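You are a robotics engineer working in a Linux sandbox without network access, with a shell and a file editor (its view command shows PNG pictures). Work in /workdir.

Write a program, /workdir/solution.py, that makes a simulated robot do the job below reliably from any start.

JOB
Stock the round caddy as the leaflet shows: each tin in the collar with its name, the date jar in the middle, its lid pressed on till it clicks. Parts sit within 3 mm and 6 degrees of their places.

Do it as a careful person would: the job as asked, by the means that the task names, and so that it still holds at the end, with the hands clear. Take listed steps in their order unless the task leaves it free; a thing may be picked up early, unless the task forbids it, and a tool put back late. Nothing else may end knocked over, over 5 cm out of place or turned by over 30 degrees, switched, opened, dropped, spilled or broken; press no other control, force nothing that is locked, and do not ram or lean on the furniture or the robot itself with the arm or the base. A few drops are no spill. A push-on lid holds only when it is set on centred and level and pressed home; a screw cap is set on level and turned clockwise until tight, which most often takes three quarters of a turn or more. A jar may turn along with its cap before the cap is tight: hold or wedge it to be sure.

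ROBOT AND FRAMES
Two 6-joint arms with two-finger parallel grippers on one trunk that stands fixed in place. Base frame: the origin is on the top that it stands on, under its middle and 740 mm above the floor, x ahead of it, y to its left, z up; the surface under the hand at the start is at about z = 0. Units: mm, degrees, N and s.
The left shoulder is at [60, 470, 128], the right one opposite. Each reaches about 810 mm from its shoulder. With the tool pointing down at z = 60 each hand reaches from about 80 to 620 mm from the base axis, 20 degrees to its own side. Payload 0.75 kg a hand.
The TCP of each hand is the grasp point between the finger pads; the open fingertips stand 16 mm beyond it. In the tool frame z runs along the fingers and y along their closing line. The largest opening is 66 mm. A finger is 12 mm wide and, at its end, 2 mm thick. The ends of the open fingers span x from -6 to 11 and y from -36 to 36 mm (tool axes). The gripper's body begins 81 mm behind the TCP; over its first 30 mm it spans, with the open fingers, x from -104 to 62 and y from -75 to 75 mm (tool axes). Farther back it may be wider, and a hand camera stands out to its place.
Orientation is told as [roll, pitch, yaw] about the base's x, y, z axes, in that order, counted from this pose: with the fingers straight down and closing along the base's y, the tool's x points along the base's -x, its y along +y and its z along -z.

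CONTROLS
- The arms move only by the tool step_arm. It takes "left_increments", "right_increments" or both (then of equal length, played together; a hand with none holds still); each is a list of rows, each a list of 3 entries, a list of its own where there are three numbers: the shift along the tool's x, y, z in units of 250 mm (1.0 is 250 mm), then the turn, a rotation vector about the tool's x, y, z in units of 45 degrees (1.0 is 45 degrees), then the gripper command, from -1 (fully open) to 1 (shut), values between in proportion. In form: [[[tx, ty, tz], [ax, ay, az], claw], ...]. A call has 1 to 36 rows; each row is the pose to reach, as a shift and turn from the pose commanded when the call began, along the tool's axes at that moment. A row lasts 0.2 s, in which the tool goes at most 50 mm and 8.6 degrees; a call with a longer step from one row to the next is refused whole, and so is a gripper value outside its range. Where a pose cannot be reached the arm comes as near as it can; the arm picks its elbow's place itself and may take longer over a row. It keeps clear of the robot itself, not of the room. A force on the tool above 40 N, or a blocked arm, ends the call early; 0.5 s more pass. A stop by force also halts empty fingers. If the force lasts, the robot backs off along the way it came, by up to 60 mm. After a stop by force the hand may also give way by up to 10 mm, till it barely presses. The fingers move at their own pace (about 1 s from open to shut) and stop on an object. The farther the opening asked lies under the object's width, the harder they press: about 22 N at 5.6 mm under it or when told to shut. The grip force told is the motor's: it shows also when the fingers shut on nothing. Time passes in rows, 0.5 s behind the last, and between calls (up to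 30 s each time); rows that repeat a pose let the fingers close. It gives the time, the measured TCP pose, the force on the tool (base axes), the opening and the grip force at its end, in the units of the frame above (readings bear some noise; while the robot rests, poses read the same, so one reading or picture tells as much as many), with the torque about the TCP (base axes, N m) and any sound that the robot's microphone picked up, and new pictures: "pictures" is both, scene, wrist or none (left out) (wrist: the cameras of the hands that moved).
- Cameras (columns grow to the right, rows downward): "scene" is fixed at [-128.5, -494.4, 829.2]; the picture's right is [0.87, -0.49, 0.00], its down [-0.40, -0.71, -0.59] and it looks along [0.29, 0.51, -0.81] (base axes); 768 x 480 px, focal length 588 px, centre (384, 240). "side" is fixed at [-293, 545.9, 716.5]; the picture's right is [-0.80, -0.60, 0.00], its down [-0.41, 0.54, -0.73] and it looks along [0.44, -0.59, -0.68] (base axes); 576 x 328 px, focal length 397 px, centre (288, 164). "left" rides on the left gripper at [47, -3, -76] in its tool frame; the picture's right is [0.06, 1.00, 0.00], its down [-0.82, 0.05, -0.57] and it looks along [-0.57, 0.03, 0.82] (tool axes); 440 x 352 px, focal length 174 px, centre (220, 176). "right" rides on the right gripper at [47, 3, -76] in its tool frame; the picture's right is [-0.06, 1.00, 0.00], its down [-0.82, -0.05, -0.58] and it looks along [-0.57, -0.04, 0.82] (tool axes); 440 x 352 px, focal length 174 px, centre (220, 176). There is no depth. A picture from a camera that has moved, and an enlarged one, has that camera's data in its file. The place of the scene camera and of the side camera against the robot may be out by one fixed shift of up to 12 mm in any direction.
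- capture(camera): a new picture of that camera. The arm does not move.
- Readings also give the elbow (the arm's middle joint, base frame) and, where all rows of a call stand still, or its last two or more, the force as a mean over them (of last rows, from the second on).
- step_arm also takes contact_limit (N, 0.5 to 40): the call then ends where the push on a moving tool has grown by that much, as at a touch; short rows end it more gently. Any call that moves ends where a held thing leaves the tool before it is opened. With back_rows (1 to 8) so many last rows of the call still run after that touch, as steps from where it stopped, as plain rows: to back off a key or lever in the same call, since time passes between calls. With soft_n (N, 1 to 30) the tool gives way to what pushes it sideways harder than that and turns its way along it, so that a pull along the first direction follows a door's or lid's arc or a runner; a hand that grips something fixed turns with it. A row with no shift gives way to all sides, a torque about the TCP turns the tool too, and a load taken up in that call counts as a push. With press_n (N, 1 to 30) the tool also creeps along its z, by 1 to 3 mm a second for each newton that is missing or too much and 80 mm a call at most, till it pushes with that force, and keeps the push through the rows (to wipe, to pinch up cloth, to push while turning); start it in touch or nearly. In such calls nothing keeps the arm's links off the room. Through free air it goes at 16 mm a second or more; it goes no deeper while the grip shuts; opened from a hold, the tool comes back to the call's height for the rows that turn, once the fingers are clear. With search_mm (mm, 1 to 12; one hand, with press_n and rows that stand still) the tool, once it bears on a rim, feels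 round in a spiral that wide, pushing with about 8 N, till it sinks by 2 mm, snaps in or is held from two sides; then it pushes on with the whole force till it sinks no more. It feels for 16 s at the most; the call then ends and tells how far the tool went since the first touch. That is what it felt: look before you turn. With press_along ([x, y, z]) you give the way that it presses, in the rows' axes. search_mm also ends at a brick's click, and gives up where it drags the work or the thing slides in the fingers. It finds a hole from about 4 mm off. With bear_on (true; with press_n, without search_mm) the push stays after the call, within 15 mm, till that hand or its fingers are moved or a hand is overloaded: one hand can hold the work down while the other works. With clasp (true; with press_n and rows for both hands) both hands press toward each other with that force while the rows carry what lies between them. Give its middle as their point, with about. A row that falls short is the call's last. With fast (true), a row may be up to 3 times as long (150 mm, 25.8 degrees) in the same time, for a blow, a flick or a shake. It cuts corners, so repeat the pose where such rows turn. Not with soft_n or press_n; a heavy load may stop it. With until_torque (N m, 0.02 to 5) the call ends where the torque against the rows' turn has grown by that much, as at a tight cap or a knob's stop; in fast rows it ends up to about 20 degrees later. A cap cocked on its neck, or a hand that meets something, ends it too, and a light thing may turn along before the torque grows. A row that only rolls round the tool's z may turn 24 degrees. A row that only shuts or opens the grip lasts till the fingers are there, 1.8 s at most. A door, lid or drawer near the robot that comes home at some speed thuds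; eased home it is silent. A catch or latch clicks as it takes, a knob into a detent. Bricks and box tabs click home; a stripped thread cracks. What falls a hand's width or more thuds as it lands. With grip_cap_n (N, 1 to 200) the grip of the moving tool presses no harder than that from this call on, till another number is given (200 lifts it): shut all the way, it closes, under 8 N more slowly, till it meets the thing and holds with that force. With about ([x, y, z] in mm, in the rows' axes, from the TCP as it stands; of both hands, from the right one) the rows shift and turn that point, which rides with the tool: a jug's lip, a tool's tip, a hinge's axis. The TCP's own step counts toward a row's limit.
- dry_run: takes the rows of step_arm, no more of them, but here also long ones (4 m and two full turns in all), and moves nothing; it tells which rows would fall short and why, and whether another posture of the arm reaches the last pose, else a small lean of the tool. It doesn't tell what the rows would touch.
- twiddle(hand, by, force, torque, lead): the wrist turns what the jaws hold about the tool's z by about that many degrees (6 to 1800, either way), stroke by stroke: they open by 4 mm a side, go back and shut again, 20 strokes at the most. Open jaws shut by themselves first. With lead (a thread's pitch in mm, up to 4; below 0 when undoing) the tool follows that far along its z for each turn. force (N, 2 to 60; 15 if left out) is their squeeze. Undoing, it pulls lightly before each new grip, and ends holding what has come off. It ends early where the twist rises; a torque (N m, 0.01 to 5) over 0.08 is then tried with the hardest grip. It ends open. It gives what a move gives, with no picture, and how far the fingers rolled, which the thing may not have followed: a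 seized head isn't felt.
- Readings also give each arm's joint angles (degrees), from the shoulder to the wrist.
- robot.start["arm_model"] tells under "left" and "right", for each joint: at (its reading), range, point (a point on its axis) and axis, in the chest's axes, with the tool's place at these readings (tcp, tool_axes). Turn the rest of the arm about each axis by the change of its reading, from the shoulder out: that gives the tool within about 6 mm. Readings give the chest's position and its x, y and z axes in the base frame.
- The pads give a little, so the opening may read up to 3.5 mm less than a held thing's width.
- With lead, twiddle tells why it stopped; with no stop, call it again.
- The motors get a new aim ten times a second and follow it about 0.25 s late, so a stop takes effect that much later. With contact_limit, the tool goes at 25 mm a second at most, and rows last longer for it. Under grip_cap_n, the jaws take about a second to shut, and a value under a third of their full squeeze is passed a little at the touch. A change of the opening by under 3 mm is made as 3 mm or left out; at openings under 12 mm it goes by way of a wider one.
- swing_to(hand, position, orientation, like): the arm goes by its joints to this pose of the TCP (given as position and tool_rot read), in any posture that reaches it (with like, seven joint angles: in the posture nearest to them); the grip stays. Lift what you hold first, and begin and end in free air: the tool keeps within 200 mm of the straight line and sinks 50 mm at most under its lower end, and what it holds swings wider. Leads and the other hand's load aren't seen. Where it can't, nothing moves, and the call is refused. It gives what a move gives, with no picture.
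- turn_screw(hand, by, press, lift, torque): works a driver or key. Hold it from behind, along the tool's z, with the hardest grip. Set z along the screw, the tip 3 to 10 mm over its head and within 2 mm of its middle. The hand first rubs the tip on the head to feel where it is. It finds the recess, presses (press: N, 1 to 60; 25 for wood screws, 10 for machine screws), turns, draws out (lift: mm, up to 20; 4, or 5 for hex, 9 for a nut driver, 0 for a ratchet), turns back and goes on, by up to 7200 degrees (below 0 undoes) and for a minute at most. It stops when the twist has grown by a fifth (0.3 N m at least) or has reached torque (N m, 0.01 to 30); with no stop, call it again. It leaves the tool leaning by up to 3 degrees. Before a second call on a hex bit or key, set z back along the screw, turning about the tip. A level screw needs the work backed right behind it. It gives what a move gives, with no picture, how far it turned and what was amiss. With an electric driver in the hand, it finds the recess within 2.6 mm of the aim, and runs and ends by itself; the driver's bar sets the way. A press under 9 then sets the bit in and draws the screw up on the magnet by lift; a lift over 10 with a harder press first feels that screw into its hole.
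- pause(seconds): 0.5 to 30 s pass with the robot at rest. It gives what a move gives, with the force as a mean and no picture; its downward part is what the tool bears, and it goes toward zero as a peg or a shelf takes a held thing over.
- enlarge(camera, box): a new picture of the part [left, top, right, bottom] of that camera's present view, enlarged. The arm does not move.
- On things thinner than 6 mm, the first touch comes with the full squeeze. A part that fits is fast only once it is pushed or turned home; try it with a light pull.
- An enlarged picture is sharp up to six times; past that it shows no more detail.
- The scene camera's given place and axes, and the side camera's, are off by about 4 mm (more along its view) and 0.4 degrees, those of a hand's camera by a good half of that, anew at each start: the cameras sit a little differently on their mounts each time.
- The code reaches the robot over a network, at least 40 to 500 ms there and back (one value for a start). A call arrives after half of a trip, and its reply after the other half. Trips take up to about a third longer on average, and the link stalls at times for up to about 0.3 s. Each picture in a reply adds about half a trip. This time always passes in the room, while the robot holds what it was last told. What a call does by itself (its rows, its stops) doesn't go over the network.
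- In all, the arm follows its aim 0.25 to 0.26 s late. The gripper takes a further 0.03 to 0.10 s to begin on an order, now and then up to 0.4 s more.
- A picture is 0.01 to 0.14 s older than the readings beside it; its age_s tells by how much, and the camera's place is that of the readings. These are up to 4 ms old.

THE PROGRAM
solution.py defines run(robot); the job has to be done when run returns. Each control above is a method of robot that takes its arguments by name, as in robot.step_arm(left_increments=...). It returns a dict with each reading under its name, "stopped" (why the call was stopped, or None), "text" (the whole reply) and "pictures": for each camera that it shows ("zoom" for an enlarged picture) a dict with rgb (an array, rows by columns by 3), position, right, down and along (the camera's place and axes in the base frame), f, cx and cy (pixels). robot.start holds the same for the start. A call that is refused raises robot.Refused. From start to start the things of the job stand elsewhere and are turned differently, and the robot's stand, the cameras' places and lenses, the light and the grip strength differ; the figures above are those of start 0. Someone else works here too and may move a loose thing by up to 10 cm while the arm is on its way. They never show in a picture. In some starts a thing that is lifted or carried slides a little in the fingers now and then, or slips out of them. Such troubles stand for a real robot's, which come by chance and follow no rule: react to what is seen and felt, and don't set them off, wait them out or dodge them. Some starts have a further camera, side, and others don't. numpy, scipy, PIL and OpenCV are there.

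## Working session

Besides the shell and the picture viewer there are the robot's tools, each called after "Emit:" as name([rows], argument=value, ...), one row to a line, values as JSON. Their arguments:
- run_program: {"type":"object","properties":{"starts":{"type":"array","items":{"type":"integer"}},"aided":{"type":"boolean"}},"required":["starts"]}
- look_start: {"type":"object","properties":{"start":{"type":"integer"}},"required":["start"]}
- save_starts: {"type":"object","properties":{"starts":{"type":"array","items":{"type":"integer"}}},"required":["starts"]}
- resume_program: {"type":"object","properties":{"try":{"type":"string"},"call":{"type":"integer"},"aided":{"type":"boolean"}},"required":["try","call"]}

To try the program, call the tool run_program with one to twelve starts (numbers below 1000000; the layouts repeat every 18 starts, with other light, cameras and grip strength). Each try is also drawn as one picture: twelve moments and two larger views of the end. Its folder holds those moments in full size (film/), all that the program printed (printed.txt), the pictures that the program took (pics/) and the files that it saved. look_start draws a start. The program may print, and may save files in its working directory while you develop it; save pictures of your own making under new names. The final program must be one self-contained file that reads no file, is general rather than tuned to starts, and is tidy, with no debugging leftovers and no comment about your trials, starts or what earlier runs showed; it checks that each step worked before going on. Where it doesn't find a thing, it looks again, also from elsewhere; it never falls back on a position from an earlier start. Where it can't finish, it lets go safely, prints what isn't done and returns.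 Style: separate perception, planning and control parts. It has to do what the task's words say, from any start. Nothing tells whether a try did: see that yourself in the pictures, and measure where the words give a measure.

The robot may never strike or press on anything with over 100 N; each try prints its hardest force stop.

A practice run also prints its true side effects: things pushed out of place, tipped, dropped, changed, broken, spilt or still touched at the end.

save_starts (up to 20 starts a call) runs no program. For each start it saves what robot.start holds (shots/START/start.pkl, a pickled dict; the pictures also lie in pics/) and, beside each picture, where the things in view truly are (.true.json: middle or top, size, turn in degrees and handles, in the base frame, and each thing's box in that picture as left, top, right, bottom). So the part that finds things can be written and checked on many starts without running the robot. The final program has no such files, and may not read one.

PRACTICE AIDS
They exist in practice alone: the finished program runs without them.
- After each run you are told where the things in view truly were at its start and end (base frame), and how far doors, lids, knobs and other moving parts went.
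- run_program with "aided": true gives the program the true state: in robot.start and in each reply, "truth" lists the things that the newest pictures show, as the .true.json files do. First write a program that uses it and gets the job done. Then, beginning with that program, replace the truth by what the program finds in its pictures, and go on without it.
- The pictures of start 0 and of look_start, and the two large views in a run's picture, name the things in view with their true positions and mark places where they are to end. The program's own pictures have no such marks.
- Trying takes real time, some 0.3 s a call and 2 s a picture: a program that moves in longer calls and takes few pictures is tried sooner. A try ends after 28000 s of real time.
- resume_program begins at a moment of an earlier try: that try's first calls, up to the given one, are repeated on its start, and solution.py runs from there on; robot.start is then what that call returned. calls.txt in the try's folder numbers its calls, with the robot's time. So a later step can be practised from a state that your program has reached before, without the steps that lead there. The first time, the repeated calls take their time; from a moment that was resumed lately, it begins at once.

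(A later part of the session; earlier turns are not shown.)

```bash
cd /workdir; cat src/00_head.py src/10_things.py src/20_view.py
```

```text
"""Stock the round caddy in the leaflet's order: date jar, its lid, then the eight tins.

Perception fits edge models of the caddy and the parts to the pictures, planning picks
arm, grasp and route against a clearance model, and control drives the soft joints with
their friction made up for. Lengths are in mm, angles in radians unless a name says deg.
"""
import itertools
from collections import Counter
from contextlib import suppress
from dataclasses import dataclass, replace
from functools import lru_cache

import cv2
import numpy as np
from scipy import ndimage, sparse
from scipy.optimize import linear_sum_assignment
from scipy.sparse.csgraph import dijkstra
from scipy.spatial.transform import Rotation

# ======================================================================================
# Geometry
# ======================================================================================

DEG = np.pi / 180
UP = np.array([0.0, 0.0, 1.0])
TOOL_DOWN = np.diag([-1.0, 1.0, -1.0])


class Trouble(Exception):
    """A step did not work out; the caller may look again and retry."""


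def unit(v):
    v = np.asarray(v, float)
    return v / np.maximum(np.linalg.norm(v, axis=-1, keepdims=True), 1e-12)


def norm(v):
    return float(np.linalg.norm(v))


def wrap(angle):
    return (angle + np.pi) % (2 * np.pi) - np.pi


def angle_between(a, b):
    return float(np.arccos(np.clip(unit(a) @ unit(b), -1, 1)))


def rot_z(a):
    c, s = np.cos(a), np.sin(a)
    return np.array([[c, -s, 0], [s, c, 0], [0, 0, 1.0]])


def rot_y(a):
    c, s = np.cos(a), np.sin(a)
    return np.array([[c, 0, s], [0, 1.0, 0], [-s, 0, c]])


def rot_vec(v):
    return cv2.Rodrigues(np.asarray(v, float))[0]


def vec_of(rotation):
    return Rotation.from_matrix(rotation).as_rotvec()


def swing(a, b):
    """The shortest rotation that takes direction a to direction b."""
    axis = np.cross(a, b)
    if norm(axis) < 1e-9:
        axis = np.cross(a, [1.0, 0.1, 0.0])
    return rot_vec(unit(axis) * angle_between(a, b))


def heading(a):
    """Level unit vectors at the angles a."""
    a = np.asarray(a, float)
    return np.stack([np.cos(a), np.sin(a), np.zeros_like(a)], -1)


def around(count, phase=0.0):
    return heading(phase + np.arange(count) * 2 * np.pi / count)


def level_grid(reach, step, heights=(0.0,)):
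    """Shifts on a level grid within a circle."""
    ticks = np.arange(-int(reach / step), int(reach / step) + 1) * step
    grid = np.array(list(itertools.product(ticks, ticks, heights)), float)
    return grid[np.hypot(grid[:, 0], grid[:, 1]) <= reach + 0.3 * step]


class Pose:
    """A rigid frame: its axes as the columns of R, its origin p."""

    def __init__(self, R=None, p=(0, 0, 0)):
        self.R = np.eye(3) if R is None else np.asarray(R, float)
        self.p = np.asarray(p, float)

    def __matmul__(self, other):
        return Pose(self.R @ other.R, self.R @ other.p + self.p)

    @property
    def axis(self):
        return self.R[:, 2]

    @property
    def lean(self):
        return angle_between(self.axis, UP)

    @property
    def yaw(self):
        return float(np.arctan2(self.R[1, 0], self.R[0, 0]))

    def inverse(self):
        return Pose(self.R.T, -self.R.T @ self.p)

    def to_world(self, points):
        return np.asarray(points, float) @ self.R.T + self.p

    def to_local(self, points):
        return (np.asarray(points, float) - self.p) @ self.R

    def shifted(self, shift):
        return Pose(self.R, self.p + shift)

    def turned(self, rotation, about=None):
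        about = self.p if about is None else about
        return Pose(rotation @ self.R, about + rotation @ (self.p - about))

    def minus(self, other):
        """Turn (as a rotation vector) and shift that take the other pose to this one."""
        return np.r_[vec_of(self.R @ other.R.T), self.p - other.p]


@dataclass
class Cylinder:
    """A solid cylinder along the z axis of its pose."""
    pose: Pose
    radius: float
    low: float
    high: float

    def distance(self, points):
        local = self.pose.to_local(points)
        out = np.hypot(local[..., 0], local[..., 1]) - self.radius
        over = np.maximum(self.low - local[..., 2], local[..., 2] - self.high)
        return np.hypot(np.maximum(out, 0), np.maximum(over, 0)) + np.minimum(np.maximum(out, over), 0)

    def hides(self, points, eye, grow=0.0):
        """Which of the points lie behind this cylinder as seen from the eye."""
        start = self.pose.to_local(points)
        ray = self.pose.to_local(eye) - start
        a = ray[:, 0] ** 2 + ray[:, 1] ** 2 + 1e-9
        b = start[:, 0] * ray[:, 0] + start[:, 1] * ray[:, 1]
        root = b * b - a * (start[:, 0] ** 2 + start[:, 1] ** 2 - (self.radius + grow) ** 2)
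        half = np.sqrt(np.maximum(root, 0))
        rise = np.where(np.abs(ray[:, 2]) < 1e-6, 1e-6, ray[:, 2])
        ends = (np.array([[self.low - grow], [self.high + grow]]) - start[:, 2]) / rise
        enter = np.maximum(np.maximum((-b - half) / a, ends.min(0)), 0)
        leave = np.minimum(np.minimum((-b + half) / a, ends.max(0)), 1)
        return (root > 0) & (enter < leave)


def hidden(cylinders, points, eye, grow=0.0):
    behind = np.zeros(len(points), bool)
    for cylinder in cylinders:
        behind |= cylinder.hides(points, eye, grow)
    return behind


def nearest(solids, points):
    """How far each point is from the nearest of the solids."""
    return np.min([solid.distance(points) for solid in solids], 0)


# ======================================================================================
# What the things and the hand look like
# ======================================================================================

PLATE_RADIUS, PLATE_TOP, COLLAR_TOP, COLLAR_RING = 138.0, 20.0, 32.0, 82.0
RED_DOT = np.array([-125.0, 0.0, PLATE_TOP])
BOARD_TOP = 10.0
LID_PLUG = 6.0
FALLEN = 40 * DEG  # a part that leans farther has fallen over
JAR, LID = "date jar", "date jar lid"
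# The collars' names anticlockwise from the red dot, as the leaflet shows them from above.
COLLAR_NAMES = ["sesame", "coconut", "cardamom", "ghee", "pumpkin seed", "cashew", "pistachio", "walnut"]
LEAFLET_ORDER = [JAR, LID, "pistachio", "cashew", "pumpkin seed", "ghee",
                 "cardamom", "coconut", "sesame", "walnut"]
COLLARS = {**dict(zip(COLLAR_NAMES, COLLAR_RING * around(8, 202.5 * DEG))), JAR: np.zeros(3)}


def circle_edges(centre, radius, outward, count):
    """Points of a level circle, with tangents that have the side 'outward' (+1, -1) on their right."""
    spokes = around(count, 0.5 * np.pi / count)
    return np.asarray(centre) + radius * spokes, outward * np.cross(UP, spokes)


class TurnedShape:
    """A solid of revolution over its frame's origin, made of drums (radius, low, high).

    Rings (radius, height) are the edges that show on its top, on its side and inside its mouth.
    Bands (radius, height, whether on its side) are where its colour shows.
    """
    signed = False

    def __init__(self, drums, top_rings, side_rings, inner_rings, bands, grip_height, most_tilt=np.pi):
        self.drums = [Cylinder(Pose(), *drum) for drum in drums]
        self.grip_height, self.grip_width = grip_height, 2 * self.drums[-1].radius
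        self.skin = np.vstack([d.radius * around(16) + z * UP for d in self.drums for z in (d.low, d.high)])
        self.radius, self.height = max(d.radius for d in self.drums), self.drums[-1].high
        self.top_rings, self.most_tilt = top_rings, most_tilt
        rings = [(circle_edges(z * UP, r, 1, int(1.5 * r)), wall)
                 for wall, group in ((0, top_rings), (1, side_rings), (-1, inner_rings)) for r, z in group]
        self.points, self.tangents = (np.vstack([ring[k] for ring, _ in rings]) for k in (0, 1))
        self.walls = np.concatenate([np.full(len(ring[0]), wall) for ring, wall in rings])
        self.band_points = np.vstack([radius * around(24) + height * UP for radius, height, _ in bands])
        self.band_normals = np.vstack([around(24) if side else np.tile(UP, (24, 1)) for _, _, side in bands])

    def solids(self, pose):
        return [Cylinder(pose, d.radius, d.low, d.high) for d in self.drums]

    def edges(self, eye):
        """The rings' points and the drums' outlines, except where they are hidden or run together."""
        sight = unit(eye - self.points)
        facing = self.walls * (sight * unit(self.points * [1, 1, 0])).sum(1)
        apart = (self.walls == 0) | (facing * np.minimum(self.height - self.points[:, 2], 15) > 0.9) | (sight[:, 2] < 0)
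        points, tangents, inner = [self.points[apart]], [self.tangents[apart]], self.walls[apart] < 0
        bearing, away = np.arctan2(eye[1], eye[0]), np.hypot(eye[0], eye[1])
        for drum in self.drums:
            if away > 1.3 * drum.radius:
                heights = np.arange(drum.low + 2, drum.high - 1, 4.5)
                for side in (-1, 1):
                    rim = drum.radius * heading(bearing + side * np.arccos(drum.radius / away))
                    points.append(rim + np.outer(heights, UP))
                    tangents.append(np.tile(UP, (len(heights), 1)))
        points, tangents = np.vstack(points), np.vstack(tangents)
        seen = ~hidden(self.drums, points, eye, -0.8)
        seen[np.nonzero(inner)[0]] = sight[apart][inner, 2] > 0.25
        return points[seen], tangents[seen]

    def resting(self, axis, place, floor):
        """Its pose with this axis, its middle over the place, and its lowest point on the floor."""
        across = np.hypot(axis[0], axis[1])
        lowest = min(z * axis[2] - d.radius * across for d in self.drums for z in (d.low, d.high))
        return Pose(swing(UP, axis), np.r_[(place - 0.5 * self.height * axis)[:2], floor - lowest])

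    def middle(self, pose):
        return pose.to_world(0.5 * self.height * UP)

    def top(self, pose):
        return pose.to_world(self.height * UP)


TIN_SHAPE = TurnedShape([(25, 0, 46)], [(24.9, 45.2), (20, 46)], [(24.9, 37.6), (25, 0.8)], [(20, 44.2)],
                        [(22.6, 46, False), (25, 42, True), (25, 11, True), (25, 6, True)], 36.0)
JAR_SHAPE = TurnedShape([(29, 0, 66)], [(29, 65.7), (26.3, 65.8)], [(28.9, 60.7), (28.8, 0.8)], [(26.3, 61)],
                        [(8, 30, False), (16, 30, False), (20, 15, True)], 56.0)
LID_SHAPE = TurnedShape([(25, 0, LID_PLUG), (29, LID_PLUG, 12.5), (8.2, 12.5, 23), (12.9, 23, 33)],
                        [(28.9, 12.1), (12.7, 32.8)], [(28.9, 6.7), (13, 23.6)], [],
                        [(24, 12.5, False), (17, 12.5, False), (7, 34, False)], 31.5, 50 * DEG)
SHAPES = {name: {JAR: JAR_SHAPE, LID: LID_SHAPE}.get(name, TIN_SHAPE) for name in LEAFLET_ORDER}
# Where each part belongs, in the caddy's frame.
SEATS = {name: Pose(p=centre + PLATE_TOP * UP) for name, centre in COLLARS.items()}
SEATS[LID] = SEATS[JAR].shifted((JAR_SHAPE.height - LID_PLUG) * UP)
# Each part's colour (logarithms of red to green, of green to blue and of its brightness), and its scatter.
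PAINTS = {JAR: ((0.32, 0.18, 3.55), (0.12, 0.13, 0.65)),
          LID: ((0.28, 0.35, 4.7), (0.035, 0.055, 0.26)),
          "pistachio": ((0.47, -0.48, 4.45), (0.09, 0.12, 0.4)),
          "cashew": ((-0.27, -0.41, 4.55), (0.11, 0.1, 0.4)),
          "pumpkin seed": ((-0.43, 0.47, 4.4), (0.12, 0.1, 0.4)),
          "ghee": ((0.22, 1.0, 4.65), (0.09, 0.18, 0.5)),
          "cardamom": ((0.06, 0.03, 4.0), (0.07, 0.09, 0.3)),
          "coconut": ((0.04, 0.04, 5.1), (0.06, 0.07, 0.28)),
          "sesame": ((0.93, 0.11, 4.28), (0.13, 0.1, 0.4)),
          "walnut": ((0.4, 0.34, 4.28), (0.08, 0.1, 0.3))}


class CaddyShape:
    """The caddy's edges between wood and not wood; the latter lies right of each tangent."""
    signed = True

    def __init__(self, seated=()):
        rims, labels = [], []
        for name, centre in COLLARS.items():
            bore = SHAPES[name].radius + 1
            rims.append(circle_edges(centre + COLLAR_TOP * UP, bore + 3, -1, 32))
            rims.append(circle_edges(centre + (COLLAR_TOP - 1.4) * UP, bore, 1, 32))
        for out in around(8, 22.5 * DEG):
            centre, side = 122.6 * out + (PLATE_TOP + 0.6) * UP, np.cross(UP, out)
            for sign in (-1, 1):
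                for across, along, count in ((8.6 * out, 25 * side, 9), (27.2 * side, 6 * out, 4)):
                    points = centre + sign * across + np.outer(np.linspace(-1, 1, count), along)
                    labels.append((points, np.tile(-sign * np.cross(UP, unit(across)), (count, 1))))
        self.rims, self.labels = ([np.vstack(part) for part in zip(*edges)] for edges in (rims, labels))
        self.plate = circle_edges((PLATE_TOP - 0.7) * UP, PLATE_RADIUS, 1, 96)
        self.collars = [Cylinder(SEATS[name], SHAPES[name].radius + 5, 0, COLLAR_TOP + 1 - PLATE_TOP) for name in COLLARS]
        self.contents = [solid for name in seated for solid in SHAPES[name].solids(SEATS[name])]

    def edges(self, eye):
        far = ((eye - self.plate[0])[:, :2] * self.plate[0][:, :2]).sum(1) < 0
        low = [np.vstack([a, b[far]]) for a, b in zip(self.labels, self.plate)]
        seen = ~hidden(self.collars, low[0], eye)
        points, tangents = (np.vstack([a, b[seen]]) for a, b in zip(self.rims, low))
        seen = ~hidden(self.contents, points, eye, 1.5)
        return points[seen], tangents[seen]


class Leaflet:
    """The leaning sheet on its stand; the origin is the middle of its lower edge."""
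    signed = False
    WIDTH, LENGTH, SLOPE = 420.0, 297.0, rot_y(28 * DEG)[:, 2]

    def __init__(self, pose=None):
        self.pose = pose

    def edges(self, eye):
        side = np.array([0.0, 1.0, 0.0])
        across = np.outer(np.linspace(-0.5, 0.5, 40), self.WIDTH * side)
        up = np.outer(np.linspace(0, 1, 30), self.LENGTH * self.SLOPE)
        points = np.vstack([across, across + up[-1], up + across[0], up + across[-1]]) + 2 * UP
        return points, np.vstack([np.tile(side, (80, 1)), np.tile(self.SLOPE, (60, 1))])

    def distance(self, points):
        x, y, z = np.moveaxis(self.pose.to_local(points), -1, 0)
        face = np.maximum(z * self.SLOPE[0] - x * self.SLOPE[2], z - self.LENGTH * self.SLOPE[2])
        return np.maximum(face, np.abs(y) - self.WIDTH / 2)


FULL_OPENING = 66.0
# Cross-sections of a finger: tool z, x from, x to, and y from, y to beyond half the opening.
FINGER_SECTIONS = np.array([[16, -4, 7, 0, 2], [8, -6, 9, 0.3, 5], [0, -8, 11, 0.5, 8], [-8, -11, 13, 0.8, 11],
                            [-16, -13, 15, 1, 13.5], [-26, -17, 18, 1.5, 17], [-36, -20, 21, 2, 20],
                            [-46, -24, 27, 2.2, 22], [-56, -27, 31, 2.5, 23], [-72, -22, 23, 2.5, 23]])


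def box_points(*sides):
    """A grid of points in a box; each side is given as (from, to, number of points)."""
    return np.array(list(itertools.product(*(np.linspace(*side) for side in sides))))


# The hand behind the fingers: its camera, the fingers' rail, the bracket opposite the camera, the wrist.
HAND_BODY = np.vstack([box_points((33, 62, 3), (-17, 17, 3), (-92, -63, 2)),
                       box_points((-35, 30, 4), (-75, 75, 9), (-70, -70, 1)),
                       box_points((-110, -50, 4), (-28, 28, 4), (-140, -88, 2)),
                       box_points((-45, 45, 2), (-45, 45, 2), (-200, -110, 3))])


def finger_points(side, opening):
    """Points on one finger's outline in the tool frame."""
    return np.array([[x, side * (opening / 2 + y), z] for z, x0, x1, y0, y1 in FINGER_SECTIONS
                     for x in (x0, (x0 + x1) / 2, x1) for y in (y0, y1)])


def hand_points(opening):
    return np.vstack([finger_points(-1, opening), finger_points(1, opening), HAND_BODY])


class FingerGap:
    """The two fingers' inner edges as the hand's camera sees them, in the tool frame."""
    signed = False

    def __init__(self, opening):
        edge = np.linspace([-3.8, opening / 2, 10.0], [-11.0, opening / 2, -40.0], 30)
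        self.points = np.vstack([edge, edge * [1, -1, 1]])
        self.tangents = np.tile(unit(edge[-1] - edge[0]), (60, 1))

    def edges(self, eye):
        return self.points, self.tangents


# ======================================================================================
# Perception: pictures and edge fitting
# ======================================================================================

def camera_pose(picture):
    u, _, v = np.linalg.svd(np.stack([picture["right"], picture["down"], picture["along"]], 1))
    return Pose(u @ v, picture["position"])


def paint_of(rgb):
    """Colours as logarithms of red to green, green to blue and brightness."""
    r, g, b = np.moveaxis(np.log(rgb + 10), -1, 0)
    return np.stack([r - g, g - b, (r + g + b) / 3], -1)


class View:
    """A picture, where it was taken from, its camera's colour cast, and which of its pixels the fingers cover."""

    def __init__(self, picture, pose=None, cast=0.0):
        self.rgb = np.ascontiguousarray(picture["rgb"], np.uint8)
        self.pose = camera_pose(picture) if pose is None else pose
        self.gain, self.cast = 140 / max(np.percentile(self.rgb[::4, ::4], 75), 40), cast
        self.focal = float(picture["f"])
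        self.centre = np.array([picture["cx"], picture["cy"]]) - 0.5
        self.free = np.zeros(self.rgb.shape[:2], np.uint8)
        self.free[3:-3, 3:-3] = 1

    def cover(self, points):
        """Marks the outline of these points as not showing the room."""
        ahead = self.pose.to_local(points)[:, 2] > 3
        outline = cv2.convexHull(np.round(self.project(points[ahead])).astype(np.int32))
        cv2.fillConvexPoly(self.free, outline, 0)
        cv2.polylines(self.free, [outline], True, 0, max(2, int(0.05 * self.focal)))

    def project(self, points):
        local = self.pose.to_local(points)
        return self.centre + self.focal * local[..., :2] / np.maximum(local[..., 2:], 1.0)

    def pixel_size(self, point):
        return max(self.pose.to_local(point)[2], 1.0) / self.focal

    @staticmethod
    def sample(image, pixels):
        """Interpolated values of an image at an array of pixels; zero outside it."""
        shape, count = pixels.shape[:-1], pixels[..., 0].size
        flat = np.zeros((count // 1024 * 1024 + 1024, 2), np.float32)
        flat[:count] = np.clip(pixels.reshape(-1, 2), -1e4, 1e4)
        values = cv2.remap(image, flat.reshape(-1, 1024, 2), None, cv2.INTER_LINEAR)
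        return values.reshape((-1,) + image.shape[2:])[:count].reshape(shape + image.shape[2:])

    def shows(self, points):
        return self.sample(self.free, self.project(points)) > 0

    def colours(self, points):
        return self.sample(self.rgb, self.project(points)).astype(np.float32)

    def paint(self, rgb):
        return paint_of(rgb * self.gain) - self.cast

    @lru_cache(maxsize=8)
    def channels(self, signed):
        """What edges are sought in: how unlike wood a pixel is, or its brightness and hue."""
        r, g, b = cv2.split(cv2.GaussianBlur(self.rgb.astype(np.float32), (0, 0), 0.6) * np.float32(self.gain))
        if signed:
            return np.dstack([b - 0.55 * r, 0 * r])
        total = r + g + b + 60
        return np.dstack([100 * np.log(total), 500 * (r - g) / total, 350 * (g - b) / total])

    @lru_cache(maxsize=20)
    def edge_field(self, signed, blur):
        """Edge directions as a vector field of at most unit length; unsigned ones at twice their angle."""
        image = self.channels(signed)
        if signed or blur > 1:
            image = cv2.GaussianBlur(image, (0, 0), blur / 2)
        gx, gy = (cv2.Sobel(image, cv2.CV_32F, *d, scale=0.125) for d in ((1, 0), (0, 1)))
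        xx, yy, xy = (gx * gx).sum(2), (gy * gy).sum(2), (gx * gy).sum(2)
        if signed:
            vectors = np.dstack([gx[..., 0], gy[..., 0]]) / np.sqrt(xx + yy + 9)[..., None]
        else:
            vectors = np.dstack([xx - yy, 2 * xy]) / (xx + yy + 6)[..., None]
        return cv2.GaussianBlur(vectors * self.free[..., None], (0, 0), blur * 0.7)

    def edge_points(self, shape, pose, hiders=(), cropped=True):
        """The shape's edge points that can be seen from here: in space, as pixels, and their normals."""
        points, tangents = shape.edges(pose.to_local(self.pose.p))
        points, tangents = pose.to_world(points), tangents @ pose.R.T
        seen = ~hidden(hiders, points, self.pose.p, 1.5)
        if cropped:
            seen &= self.shows(points)
        points, tangents = points[seen], tangents[seen]
        pixels = self.project(points)
        along = unit(self.project(points + 0.1 * tangents) - pixels)
        return points, pixels, np.stack([-along[:, 1], along[:, 0]], 1)


def edge_votes(view, shape, pose, shifts, blur_mm, hiders=(), stride=1):
    """For each shift of the pose: the summed agreement of edges with the shape's, and how many were in view."""
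    points, _, normals = view.edge_points(shape, pose, hiders, cropped=False)
    points, normals = points[::stride], normals[::stride]
    if not shape.signed:
        normals = np.stack([normals[:, 0] ** 2 - normals[:, 1] ** 2, 2 * normals[:, 0] * normals[:, 1]], 1)
    local = (view.pose.to_local(points).astype(np.float32)[None]
             + (shifts @ view.pose.R).astype(np.float32)[:, None])
    pixels = local[..., :2] * (view.focal / np.maximum(local[..., 2:], 1)) + view.centre.astype(np.float32)
    vectors = view.edge_field(shape.signed, float(np.clip(round(2 * blur_mm / view.pixel_size(pose.p)) / 2, 0.5, 5)))
    votes = view.sample(vectors, pixels).reshape(len(shifts), -1) @ normals.ravel().astype(np.float32)
    return votes, view.sample(view.free, pixels).sum(1), len(points)


def scan(views, shape, poses, shifts, blur_mm, hiders=(), keep=1, stride=1):
    """Tries each pose at each shift; gives the best (score, pose) pairs, one for a pose at most."""
    found = []
    for pose in poses:
        parts = [edge_votes(view, shape, pose, shifts, blur_mm, hiders, stride) for view in views]
        votes, seen = sum(p[0] for p in parts), sum(p[1] for p in parts)
        scores = votes / (seen + 0.25 * max(p[2] for p in parts) + 1)
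        best = int(np.argmax(scores))
        found.append((float(scores[best]), pose.shifted(shifts[best])))
    return sorted(found, key=lambda item: -item[0])[:keep]


def nearest_edges(view, signed, pixels, normals, reach):
    """How far along each normal the likeliest edge lies (pixels), and its strength."""
    steps = np.linspace(-reach, reach, 25)
    half = max(0.6, reach / 8)
    probes = pixels[:, None] + steps[None, :, None] * normals[:, None]
    image, across = view.channels(signed), half * normals[:, None]
    slope = (view.sample(image, probes + across) - view.sample(image, probes - across)) / (2 * half)
    slope = slope[..., 0] if signed else np.linalg.norm(slope, axis=2)
    slope *= view.sample(view.free, probes)
    peak = (slope[:, 1:-1] >= slope[:, :-2]) & (slope[:, 1:-1] > slope[:, 2:])
    merit = peak * np.sqrt(np.maximum(slope[:, 1:-1], 0)) * np.exp(-1.2 * (steps[1:-1] / reach) ** 2)
    rows, best = np.arange(len(pixels)), merit.argmax(1) + 1
    before, top, after = (slope[rows, best + k] for k in (-1, 0, 1))
    vertex = np.clip(0.5 * (before - after) / np.minimum(before - 2 * top + after, -1e-6), -0.5, 0.5)
    return steps[best] + vertex * (steps[1] - steps[0]), np.where(merit.max(1) > 0, top, 0)


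@dataclass
class Fit:
    pose: Pose
    support: float          # share of the visible edge points that lie on an edge
    count: int              # number of edge points in view
    covariance: np.ndarray  # of turn and shift about the pose's origin


def refine(views, shape, pose, spread, reaches_mm, hiders=(), anchor=None):
    """Draws the shape onto the nearest edges; spread is how far (turn, shift) it may leave the anchor."""
    anchor = anchor or pose
    prior = np.diag(1 / np.asarray(spread, float) ** 2)
    hessian, support, count = prior, 0.0, 0
    for reach_mm in reaches_mm:
        rows, gaps, weights, scales = [np.zeros((0, 6))], [np.zeros(0)], [np.zeros(0)], [np.zeros(0)]
        for view in views:
            points, pixels, normals = view.edge_points(shape, pose, hiders)
            if len(points) < 4:
                continue
            reach = max(reach_mm / view.pixel_size(pose.p), 1.6)
            gap, strength = nearest_edges(view, shape.signed, pixels, normals, reach)
            local = view.pose.to_local(points)
            slant = -(normals * local[:, :2]).sum(1) / local[:, 2]
            pull = (np.c_[normals, slant] * view.focal / local[:, 2:]) @ view.pose.R.T
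            rows.append(np.c_[np.cross(points - pose.p, pull), pull])
            gaps.append(gap)
            weights.append(strength ** 2 / (strength ** 2 + 6))
            scales.append(np.full(len(gap), max(0.3 * reach, 0.5)))
        rows, gaps, weights, scales = map(np.concatenate, (rows, gaps, weights, scales))
        step, count = np.zeros(6), len(gaps)
        for _ in range(4):
            trust = weights / (1 + ((gaps - rows @ step) / scales) ** 2)
            hessian = rows.T @ (rows * trust[:, None]) + prior
            step = np.linalg.solve(hessian, rows.T @ (gaps * trust) - prior @ pose.minus(anchor))
        support = float((weights * np.exp(-0.5 * ((gaps - rows @ step) / (1.2 * scales)) ** 2)).sum() / max(count, 1))
        pose = pose.turned(rot_vec(step[:3])).shifted(step[3:])
    return Fit(pose, support, count, np.linalg.inv(hessian))


def spread(tilt_deg, spin_deg, level_mm, height_mm):
    return np.array([tilt_deg * DEG, tilt_deg * DEG, spin_deg * DEG, level_mm, level_mm, height_mm])


def top_view(view, centre, half, step):
    """The level plane through the centre as the view shows it: grid points, their colours, which are seen."""
    ticks = np.arange(-half, half + step / 2, step)
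    points = np.asarray(centre, float) + np.stack([*np.meshgrid(ticks, ticks), np.zeros((len(ticks),) * 2)], -1)
    return points, view.colours(points), view.shows(points)


def peaks(image, count, apart):
    """Rows and columns of the highest local maxima."""
    rows, cols = np.nonzero(image >= cv2.dilate(image, np.ones((2 * apart + 1,) * 2, np.uint8)))
    order = np.argsort(-image[rows, cols])[:count]
    return list(zip(rows[order], cols[order]))
```

```bash
cd /workdir; cat src/22_caddy.py src/24_parts.py
```

```text
# ======================================================================================
# Perception: the caddy
# ======================================================================================

CADDY_SUPPORT = 0.55
WORK_CENTRE, WORK_HALF = np.array([300.0, 40.0, 0.0]), 600.0


def track_caddy(view, shape, guess, doubt_mm, doubt_deg, yaws_deg):
    """Fits the caddy near a guess. doubt_deg is how far the camera may be turned from where it is told."""
    leans = (-doubt_deg, 0, doubt_deg) if doubt_deg else (0,)
    poses = [guess.turned(rot_vec(np.array([a, b, yaw]) * DEG))
             for a in leans for b in leans for yaw in yaws_deg]
    step = float(np.clip(doubt_mm / 8, 1.5, 3.5))
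    heights = (-3 * doubt_deg, 0, 3 * doubt_deg) if doubt_deg else (0,)
    starts = scan([view], shape, poses, level_grid(doubt_mm, step, heights), 0.7 * step,
                  keep=4, stride=5 if len(poses) > 20 else 3)
    loose = spread(2 + doubt_deg, 5, 10, 4 + 3 * doubt_deg)
    fits = [refine([view], shape, pose, loose, (5, 4, 3, 2.5, 2, 1.5, 1.2)) for _, pose in starts]
    best = max(fits, key=lambda fit: fit.support)
    return best if best.support > CADDY_SUPPORT and best.count > 110 else None


def brown_discs(view, count):
    """Places where the view shows a disc of brown wood of the plate's size."""
    step = 6.0
    points, rgb, seen = top_view(view, WORK_CENTRE + PLATE_TOP * UP, WORK_HALF, step)
    r, g, b = cv2.split(rgb + 4)
    brown = np.clip((r / g - 1.2) / 0.15, -1, 1) * (g > 0.9 * b) * seen
    ticks = np.arange(-30, 31) * step
    radius = np.hypot(*np.meshgrid(ticks, ticks))
    kernel = 1.0 * (radius < PLATE_RADIUS) - 1.3 * ((radius > PLATE_RADIUS + 5) & (radius < PLATE_RADIUS + 40))
    match = cv2.filter2D((brown + 0.3 * seen).astype(np.float32), -1, kernel, borderType=cv2.BORDER_CONSTANT)
    return [points[at] * [1, 1, 0] for at in peaks(match, count, 8)]


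def face_red_dot(view, pose):
    """Turns the pose by eighths till the red dot is where it belongs; None if the dot is not seen."""
    turns = [pose @ Pose(rot_z(k * 45 * DEG)) for k in range(8)]
    redness = []
    for turn in turns:
        spot, wood = (turn.to_world(RED_DOT + offsets) for offsets in
                      (3 * around(6), np.array([[14, 0, 0], [17, 0, 0], [9, 7, 0], [9, -7, 0]])))
        if not view.shows(spot).all():
            redness.append(0.0)
            continue
        (r, g, b), (wr, wg, wb) = (np.median(view.colours(p), 0) + 5 for p in (spot, wood))
        redness.append(min((r - 2 * g + b) / r - (wr - 2 * wg + wb) / wr, 1.0) * (r > 1.3 * g) * (r > 0.9 * wr))
    second, first = np.argsort(redness)[-2:]
    return turns[first] if redness[first] > 0.17 and redness[first] > redness[second] + 0.12 else None


def find_caddy(view, doubt_deg=0.0):
    """Seeks the caddy in the whole view; its turn is found only up to an eighth."""
    for centre in brown_discs(view, 3):
        fit = track_caddy(view, CaddyShape(), Pose(p=centre), 35, doubt_deg, np.arange(0, 45, 3))
        if fit:
            return fit
    return None


# ======================================================================================
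# Perception: the parts
# ======================================================================================

LEAST_AGREEMENT = {TIN_SHAPE: 0.48, JAR_SHAPE: 0.38, LID_SHAPE: 0.38}
# A sighting's mismatch with a name: below the first it is beyond doubt, above the last it is something else.
SURE_MISMATCH, FALLEN_MISMATCH, WORST_MISMATCH = 2.2, 2.8, 4.0


def stances(shape, near=None):
    """Ways to stand with the top where a pose has it: on the table, on a board, or leaning over a board's edge."""
    place = (near or Pose()).to_world(shape.top_rings[0][1] * UP)
    poses = [shape.resting(UP, place, floor) for floor in (0, BOARD_TOP)]
    poses += [shape.resting(np.cos(tilt) * UP + np.sin(tilt) * way, place, 0)
              for tilt, ways in ((14 * DEG, 8), (23 * DEG, 12)) for way in around(ways)]
    return [pose.shifted((place - pose.to_world(shape.top_rings[0][1] * UP)) * [1, 1, 0]) for pose in poses]


class EdgeSweep:
    """The edges of several views, cast onto level planes; those of real things add up at their height."""
    STEP, PLANE = 2.0, 50.0

    def __init__(self, views, centre, half):
        self.corner = np.array([centre[0] - half[0], centre[1] - half[1]])
        self.size = tuple(int(2 * h / self.STEP) + 1 for h in half)
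        self.fields, self.levels = [], {}
        for view in views:
            eye = view.pose.p
            if eye[2] < 150:
                continue
            ticks = np.arange(-1.6, 1.6, self.STEP / (eye[2] - self.PLANE)) * (eye[2] - self.PLANE)
            xs, ys = (eye[k] + ticks[np.abs(eye[k] + ticks - centre[k]) < half[k] + 60] for k in (0, 1))
            if min(len(xs), len(ys)) < 10:
                continue
            points = np.stack([*np.meshgrid(xs, ys), np.full((len(ys), len(xs)), self.PLANE)], -1)
            pixels = view.project(points)
            image = view.sample(view.channels(False), pixels)
            gx, gy = (cv2.Sobel(image, cv2.CV_32F, *d, scale=0.125) for d in ((1, 0), (0, 1)))
            xx, yy, xy = (gx * gx).sum(2), (gy * gy).sum(2), (gx * gy).sum(2)
            weight = cv2.erode(1.0 * view.sample(view.free, pixels), np.ones((3, 3)))
            weight *= unit(eye - points)[..., 2] ** 3 * min(250 / eye[2], 1)
            field = np.dstack([(xx - yy) / (xx + yy + 12), 2 * xy / (xx + yy + 12), np.ones_like(xx)])
            self.fields.append((eye, np.array([xs[0], ys[0]]), (field * weight[..., None]).astype(np.float32)))

    def level(self, height):
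        height = 2 * round(height / 2)
        if height not in self.levels:
            total = np.zeros(self.size[::-1] + (3,), np.float32)
            for eye, corner, field in self.fields:
                scale = (eye[2] - self.PLANE) / (eye[2] - height)
                shift = (eye[:2] + scale * (self.corner - eye[:2]) - corner) / self.STEP
                total += cv2.warpAffine(field, np.c_[scale * np.eye(2), shift], self.size,
                                        flags=cv2.INTER_LINEAR | cv2.WARP_INVERSE_MAP)
            total = cv2.GaussianBlur(total, (0, 0), 0.5)
            self.levels[height] = [np.pad(total[..., k] / (total[..., 2] + 0.25), 30) for k in (0, 1)]
        return self.levels[height]

    def ring_scores(self, shape, pose):
        """How well the shape's top rings meet edges, for the pose shifted to each cell."""
        total, count = np.zeros(self.size[::-1], np.float32), 0
        for radius, height in shape.top_rings:
            points, tangents = circle_edges(height * UP, radius, 1, int(radius))
            for point, tangent in zip(pose.to_world(points), tangents @ pose.R.T):
                twice = 2 * np.arctan2(tangent[1], tangent[0])
                col, row = np.round(point[:2] / self.STEP).astype(int) + 30
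                for image, share in zip(self.level(point[2]), (np.cos(twice), np.sin(twice))):
                    total -= np.float32(share) * image[row:row + self.size[1], col:col + self.size[0]]
                count += 1
        return total / count

    def seeds(self, shape, count):
        """The likeliest poses of the shape with their scores."""
        poses = stances(shape)
        scores = np.array([self.ring_scores(shape, pose) for pose in poses])
        best = scores.max(0)
        return [(float(best[row, col]), poses[scores[:, row, col].argmax()]
                 .shifted(np.r_[self.corner + self.STEP * np.array([col, row]), 0]))
                for row, col in peaks(best, count, 10)]


def best_views(views, point, slack=1):
    """The views that show the point largest and most nearly from above."""
    showing = [view for view in views if (~view.shows(point + 22 * around(6))).sum() <= slack]
    return sorted(showing, key=lambda view: view.pixel_size(point) / unit(view.pose.p - point)[2])[:4]


def agreement(views, shape, pose, hiders=()):
    """How well the pictures' edges run along the shape's, from about 0 for chance to 1."""
    return scan(views, shape, [pose], np.zeros((1, 3)), 0.6, hiders)[0][0]


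def evidence(views, shape, fit, hiders=()):
    """How much speaks for a fit: each edge point counts for it if it lies sharply on an edge, else against it."""
    tallies = [edge_votes(view, shape, fit.pose, np.zeros((1, 3)), 0.6, hiders) for view in views]
    along = sum(float(votes[0] - 0.45 * seen[0]) for votes, seen, _ in tallies)
    return (along + (fit.support - 0.55) * fit.count) / (200 * len(views))


def settle(views, shape, poses, doubt_mm, hiders=(), lean_deg=5.0):
    """The best (agreement, pose) that the shape takes on from any of these poses; upright ones are favoured."""
    step = max(1.5, doubt_mm / 6)
    starts = [pose for _, pose in scan(views, shape, poses, level_grid(doubt_mm, step), step, hiders, len(poses))]
    starts = starts[:4] + [pose for pose in starts[4:] if pose.lean < 2 * DEG]
    fits = [refine(views, shape, pose, spread(min(lean_deg, 2 if pose.lean < 2 * DEG else 5), 5, 8, 2.5),
                   (3, 2.5, 2, 1.5, 1.2, 1, 0.8), hiders).pose for pose in starts]
    return max(((agreement(views, shape, pose, hiders), pose) for pose in fits),
               key=lambda fit: fit[0] + 0.05 * (fit[1].lean < 5 * DEG))


def paints_on(views, shape, pose, hiders=()):
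    """The colours that the views show on a part's bands."""
    points, normals, samples = pose.to_world(shape.band_points), shape.band_normals @ pose.R.T, [np.zeros((1, 3))]
    for view in views:
        facing = (unit(view.pose.p - points) * normals).sum(1) > 0.4
        seen = facing & view.shows(points) & ~hidden(hiders, points, view.pose.p, 2.0)
        samples.append(view.paint(view.colours(points[seen])))
    return np.vstack(samples)


def colour_cast(views, spots):
    """The tint that the views give to these spots of the grey table."""
    samples = np.vstack([view.paint(view.colours(spots[view.shows(spots)])) for view in views])
    return np.median(samples, 0) * [1, 1, 0] if len(samples) else np.zeros(3)


def off_colour(paints, name):
    """How far colours lie from this part's, in units of their scatter."""
    paint, scatter = PAINTS[name]
    return np.linalg.norm((paints - paint) / scatter, axis=-1)


def colour_mismatch(paints, name):
    """The same for all that was seen of a part, with room for glare and labels."""
    return float(np.percentile(off_colour(paints, name), 35))


@dataclass
class Sighting:
    shape: TurnedShape
    pose: Pose
    agreement: float
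    paints: np.ndarray = None
    expected: bool = False

    @property
    def middle(self):
        return self.shape.middle(self.pose)

    @property
    def merit(self):
        return self.agreement + 0.1 * self.expected - 0.04 * (self.pose.lean > FALLEN) - 0.06 * (self.pose.axis[2] < -0.5)

    def mismatch(self, name):
        if SHAPES[name] is not self.shape:
            return np.inf
        return 4 * (0.8 - self.merit) + colour_mismatch(self.paints, name)

    def is_surely(self, name):
        return self.agreement > LEAST_AGREEMENT[self.shape] + 0.1 and self.mismatch(name) < SURE_MISMATCH


def sight(views, shape, poses, doubt_mm, hiders=(), lean_deg=5.0, least=None):
    """The shape near one of these poses, if the views show it there."""
    views = best_views(views, shape.middle(poses[0]))
    if not views:
        return None
    agreed, pose = settle(views, shape, poses, doubt_mm, hiders, lean_deg)
    views = best_views(views, shape.middle(pose))
    if agreed < (least or LEAST_AGREEMENT[shape]) or not views:
        return None
    return Sighting(shape, pose, agreed, paints_on(views, shape, pose, hiders))


def stood_up(shape, pose):
    """What is seen to lean by only a few degrees stands flat."""
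    return pose.turned(swing(pose.axis, UP), about=shape.top(pose)) if pose.lean < 6 * DEG else pose


def sits_at(shape, pose, seat):
    """Whether a part is down in its seat; one on the rim would stand higher or lean."""
    miss = shape.top(pose) - shape.top(seat)
    return norm(miss[:2]) < 4.5 and abs(miss[2]) < 4.5 and pose.lean < 5 * DEG


def turned_over(shape, pose):
    return pose @ Pose(rot_y(np.pi), shape.height * UP)


def tumbled(shape, middle, steps):
    """The shape about its middle, with its axis pointing every way in which it can be taken up."""
    tilts = [tilt for tilt in np.linspace(0, np.pi, steps + 1) if tilt <= shape.most_tilt]
    axes = [np.cos(tilt) * UP + np.sin(tilt) * way for tilt in tilts
            for way in around(max(round(2 * steps * np.sin(tilt)), 1))]
    return [Pose(swing(UP, axis), middle - 0.5 * shape.height * axis) for axis in axes]


def painted_share(views, name, points):
    """How much of what the views show round each point has this part's colour."""
    total, seen = 0.0, 0
    for view in views:
        like = np.exp(-0.5 * (off_colour(view.paint(view.rgb), name) / 1.8) ** 2)
        like = cv2.GaussianBlur(like, (0, 0), 14 / view.pixel_size(points.mean(0)))
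        total, seen = total + view.sample(like, view.project(points)) * view.shows(points), seen + view.shows(points)
    return total / np.maximum(seen, 1)


def sight_standing(views, centre, half, names, taken, expected):
    """Sightings of what may be the named parts, standing in a region and away from the taken solids."""
    def promise(score, pose):
        paints = paints_on(best_views(views, shape.middle(pose)), shape, pose)
        return score - 0.05 * min(colour_mismatch(paints, name) for name in names if SHAPES[name] is shape)

    sweep, sightings = EdgeSweep(views, centre, half), []
    for name, pose in expected.items():
        inside = (np.abs(pose.p - centre)[:2] < half).all()
        found = inside and sight(views, SHAPES[name], [pose] + stances(SHAPES[name], pose), 6)
        if found:
            sightings.append(replace(found, expected=True))
    for shape, count in ((TIN_SHAPE, 12), (JAR_SHAPE, 4), (LID_SHAPE, 4)):
        if any(SHAPES[name] is shape for name in names):
            sure = [solid for found in sightings if found.merit > 0.62 for solid in found.shape.solids(found.pose)]
            seeds = [(score, pose) for score, pose in sweep.seeds(shape, 120)
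                     if score > 0.28 and nearest(taken + sure, shape.middle(pose)) > 14]
            seeds.sort(key=lambda seed: -promise(*seed))
            sightings += filter(None, (sight(views, shape, stances(shape, pose), 8) for _, pose in seeds[:count]))
    return sightings


def fallen_seeds(views, name, place, caddy, taken):
    """Rough (score, pose) pairs for a part that lies in any way near a place, on the table or on the caddy."""
    shape, cells = SHAPES[name], box_points((-48, 48, 25), (-48, 48, 25), (0, 70, 8))
    middle = np.r_[place, 0.5 * shape.height]
    views = best_views(views, middle, slack=5)
    if not views:
        return []
    on_caddy = np.linalg.norm((middle + cells - caddy.p)[:, :2], axis=1) < PLATE_RADIUS
    likely = np.where(on_caddy, np.isin(cells[:, 2], (20, 30, 40, 70)), cells[:, 2] <= BOARD_TOP)
    likely &= (nearest(taken, middle + cells) > 0.35 * shape.height) & (painted_share(views, name, middle + cells) > 0.1)
    return scan(views, shape, tumbled(shape, middle, 8), cells[likely], 3.0, keep=30, stride=2) if likely.any() else []


def sight_fallen(views, name, centre, half, caddy, taken):
    """Sightings of a part that has come to rest in any way in a region."""
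    tiles = itertools.product(*(np.arange(50 - h, h, 100) for h in half))
    seeds = [seed for tile in tiles for seed in fallen_seeds(views, name, centre[:2] + tile, caddy, taken)]
    shape, sightings, places = SHAPES[name], [], []
    for _, pose in sorted(seeds, key=lambda seed: -seed[0]):
        place = shape.middle(pose)
        near = best_views(views, place)
        if near and len(places) < 8 and all(norm(place - other) > 22 for other in places):
            places.append(place)
            hiders = [solid for solid in taken if isinstance(solid, Cylinder) and solid.distance(place) < 50]
            starts = scan(near, shape, tumbled(shape, place, 16), level_grid(12, 2.4, np.arange(-6, 7, 3)), 1.8,
                          hiders, keep=8, stride=2)
            sightings += [sight(views, shape, [start], 2, hiders, least=0.42) for _, start in starts]
    return [found for found in filter(None, sightings)
            if found.mismatch(name) < FALLEN_MISMATCH and is_possible(views, found, caddy, taken)]


def is_possible(views, found, caddy, taken):
    """Whether a sighted part is sunk into nothing solid, and is mostly in plain view."""
    skin, views = found.pose.to_world(found.shape.skin), best_views(views, found.middle)
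    gaps = nearest(taken + [Cylinder(caddy, PLATE_RADIUS, -100, PLATE_TOP)], skin)
    cylinders = [solid for solid in taken if isinstance(solid, Cylinder)]
    covered = min(hidden(cylinders, skin, view.pose.p).mean() for view in views)
    return gaps.min() > -7 and skin[:, 2].min() > -7 and covered < 0.5


def name_parts(sightings, names, expected):
    """Gives each name the sighting that suits it, if any; a part is likeliest where it is expected."""
    apart = []
    for found in sorted(sightings, key=lambda found: -found.merit):
        if all(norm(found.middle - other.middle) > 40 for other in apart):
            apart.append(found)
    costs = np.full((len(apart), len(names)), WORST_MISMATCH)
    for (row, found), (col, name) in itertools.product(enumerate(apart), enumerate(names)):
        away = norm(found.pose.p - expected[name].p) if name in expected else 50
        costs[row, col] = min(found.mismatch(name) - 1.0 * (away < 15) + 1.0 * (away > 130), WORST_MISMATCH)
    return {names[col]: apart[row] for row, col in zip(*linear_sum_assignment(costs)) if costs[row, col] < WORST_MISMATCH}


def find_leaflet(views, caddy):
    """The leaflet stands behind the caddy, facing the robot."""
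    poses = [Pose(rot_z(yaw * DEG), caddy.p + [190, 0, 0]) for yaw in range(-8, 9, 2)]
    shifts = level_grid(130, 5.0)
    score, pose = scan(views, Leaflet(), poses, shifts[np.abs(shifts[:, 0]) < 60], 3.0, stride=2)[0]
    return Leaflet(pose) if score > 0.3 else None


def find_in_hand(view, shape, holds, down):
    """How the shape sits in the fingers, in the tool's frame.

    It likeliest sits as in one of the earlier holds or has slid from there along 'down'; a turn about
    the pads has to show the more clearly the larger it is.
    """
    def fitted(poses, shifts, turn_deg, shift_mm):
        loose = np.array([0.3 * DEG, turn_deg * DEG, 0.3 * DEG, shift_mm, 1, 0.7 * shift_mm])
        return [refine([view], shape, pose, loose, (2, 1.5, 1.2, 1, 0.8))
                for _, pose in scan([view], shape, poses, shifts, 1.0, keep=8)]

    def strangeness(pose, hold):
        shift = hold.to_world(shape.grip_height * UP) - pose.to_world(shape.grip_height * UP)
        turn = angle_between(pose.axis, hold.axis) / DEG
        return 0.012 * min(turn, 2) + 0.002 * turn + 0.004 * norm(np.cross(shift, down)) + 0.001 * norm(shift)

    turns = [holds[-1].turned(rot_y(angle * DEG), about=np.zeros(3)) for angle in range(-33, 34, 3)]
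    fits = (fitted(holds, np.outer(np.arange(-8, 17), unit(down * [1, 0, 1])), 0.3, 1.2)
            + fitted(turns, level_grid(15, 1.2)[:, [0, 2, 1]], 1.5, 4.0))
    best = max(fits, key=lambda fit: evidence([view], shape, fit) - min(strangeness(fit.pose, hold) for hold in holds))
    return Sighting(shape, best.pose, agreement([view], shape, best.pose))


def bare_table(views, solids):
    """Spots where the views show nothing but the grey table top, with no board near."""
    step, grey, other = 5.0, 0.0, 0.0
    for view in views:
        points, rgb, seen = top_view(view, WORK_CENTRE, WORK_HALF, step)
        seen &= unit(view.pose.p - points)[..., 2] > 0.6
        r, g, b = cv2.split(rgb * view.gain + 10)
        plain = (r < 1.25 * b) & (g > 45)
        grey, other = grey + (seen & plain), other + (seen & ~plain)
    disc = cv2.getStructuringElement(cv2.MORPH_ELLIPSE, (17, 17))
    bare = cv2.erode((grey > other).astype(np.uint8), disc)[::2, ::2] > 0
    spots = points[::2, ::2][bare]
    return spots[(spots[:, 0] > 30) & (nearest(solids, spots) > 30)]
```

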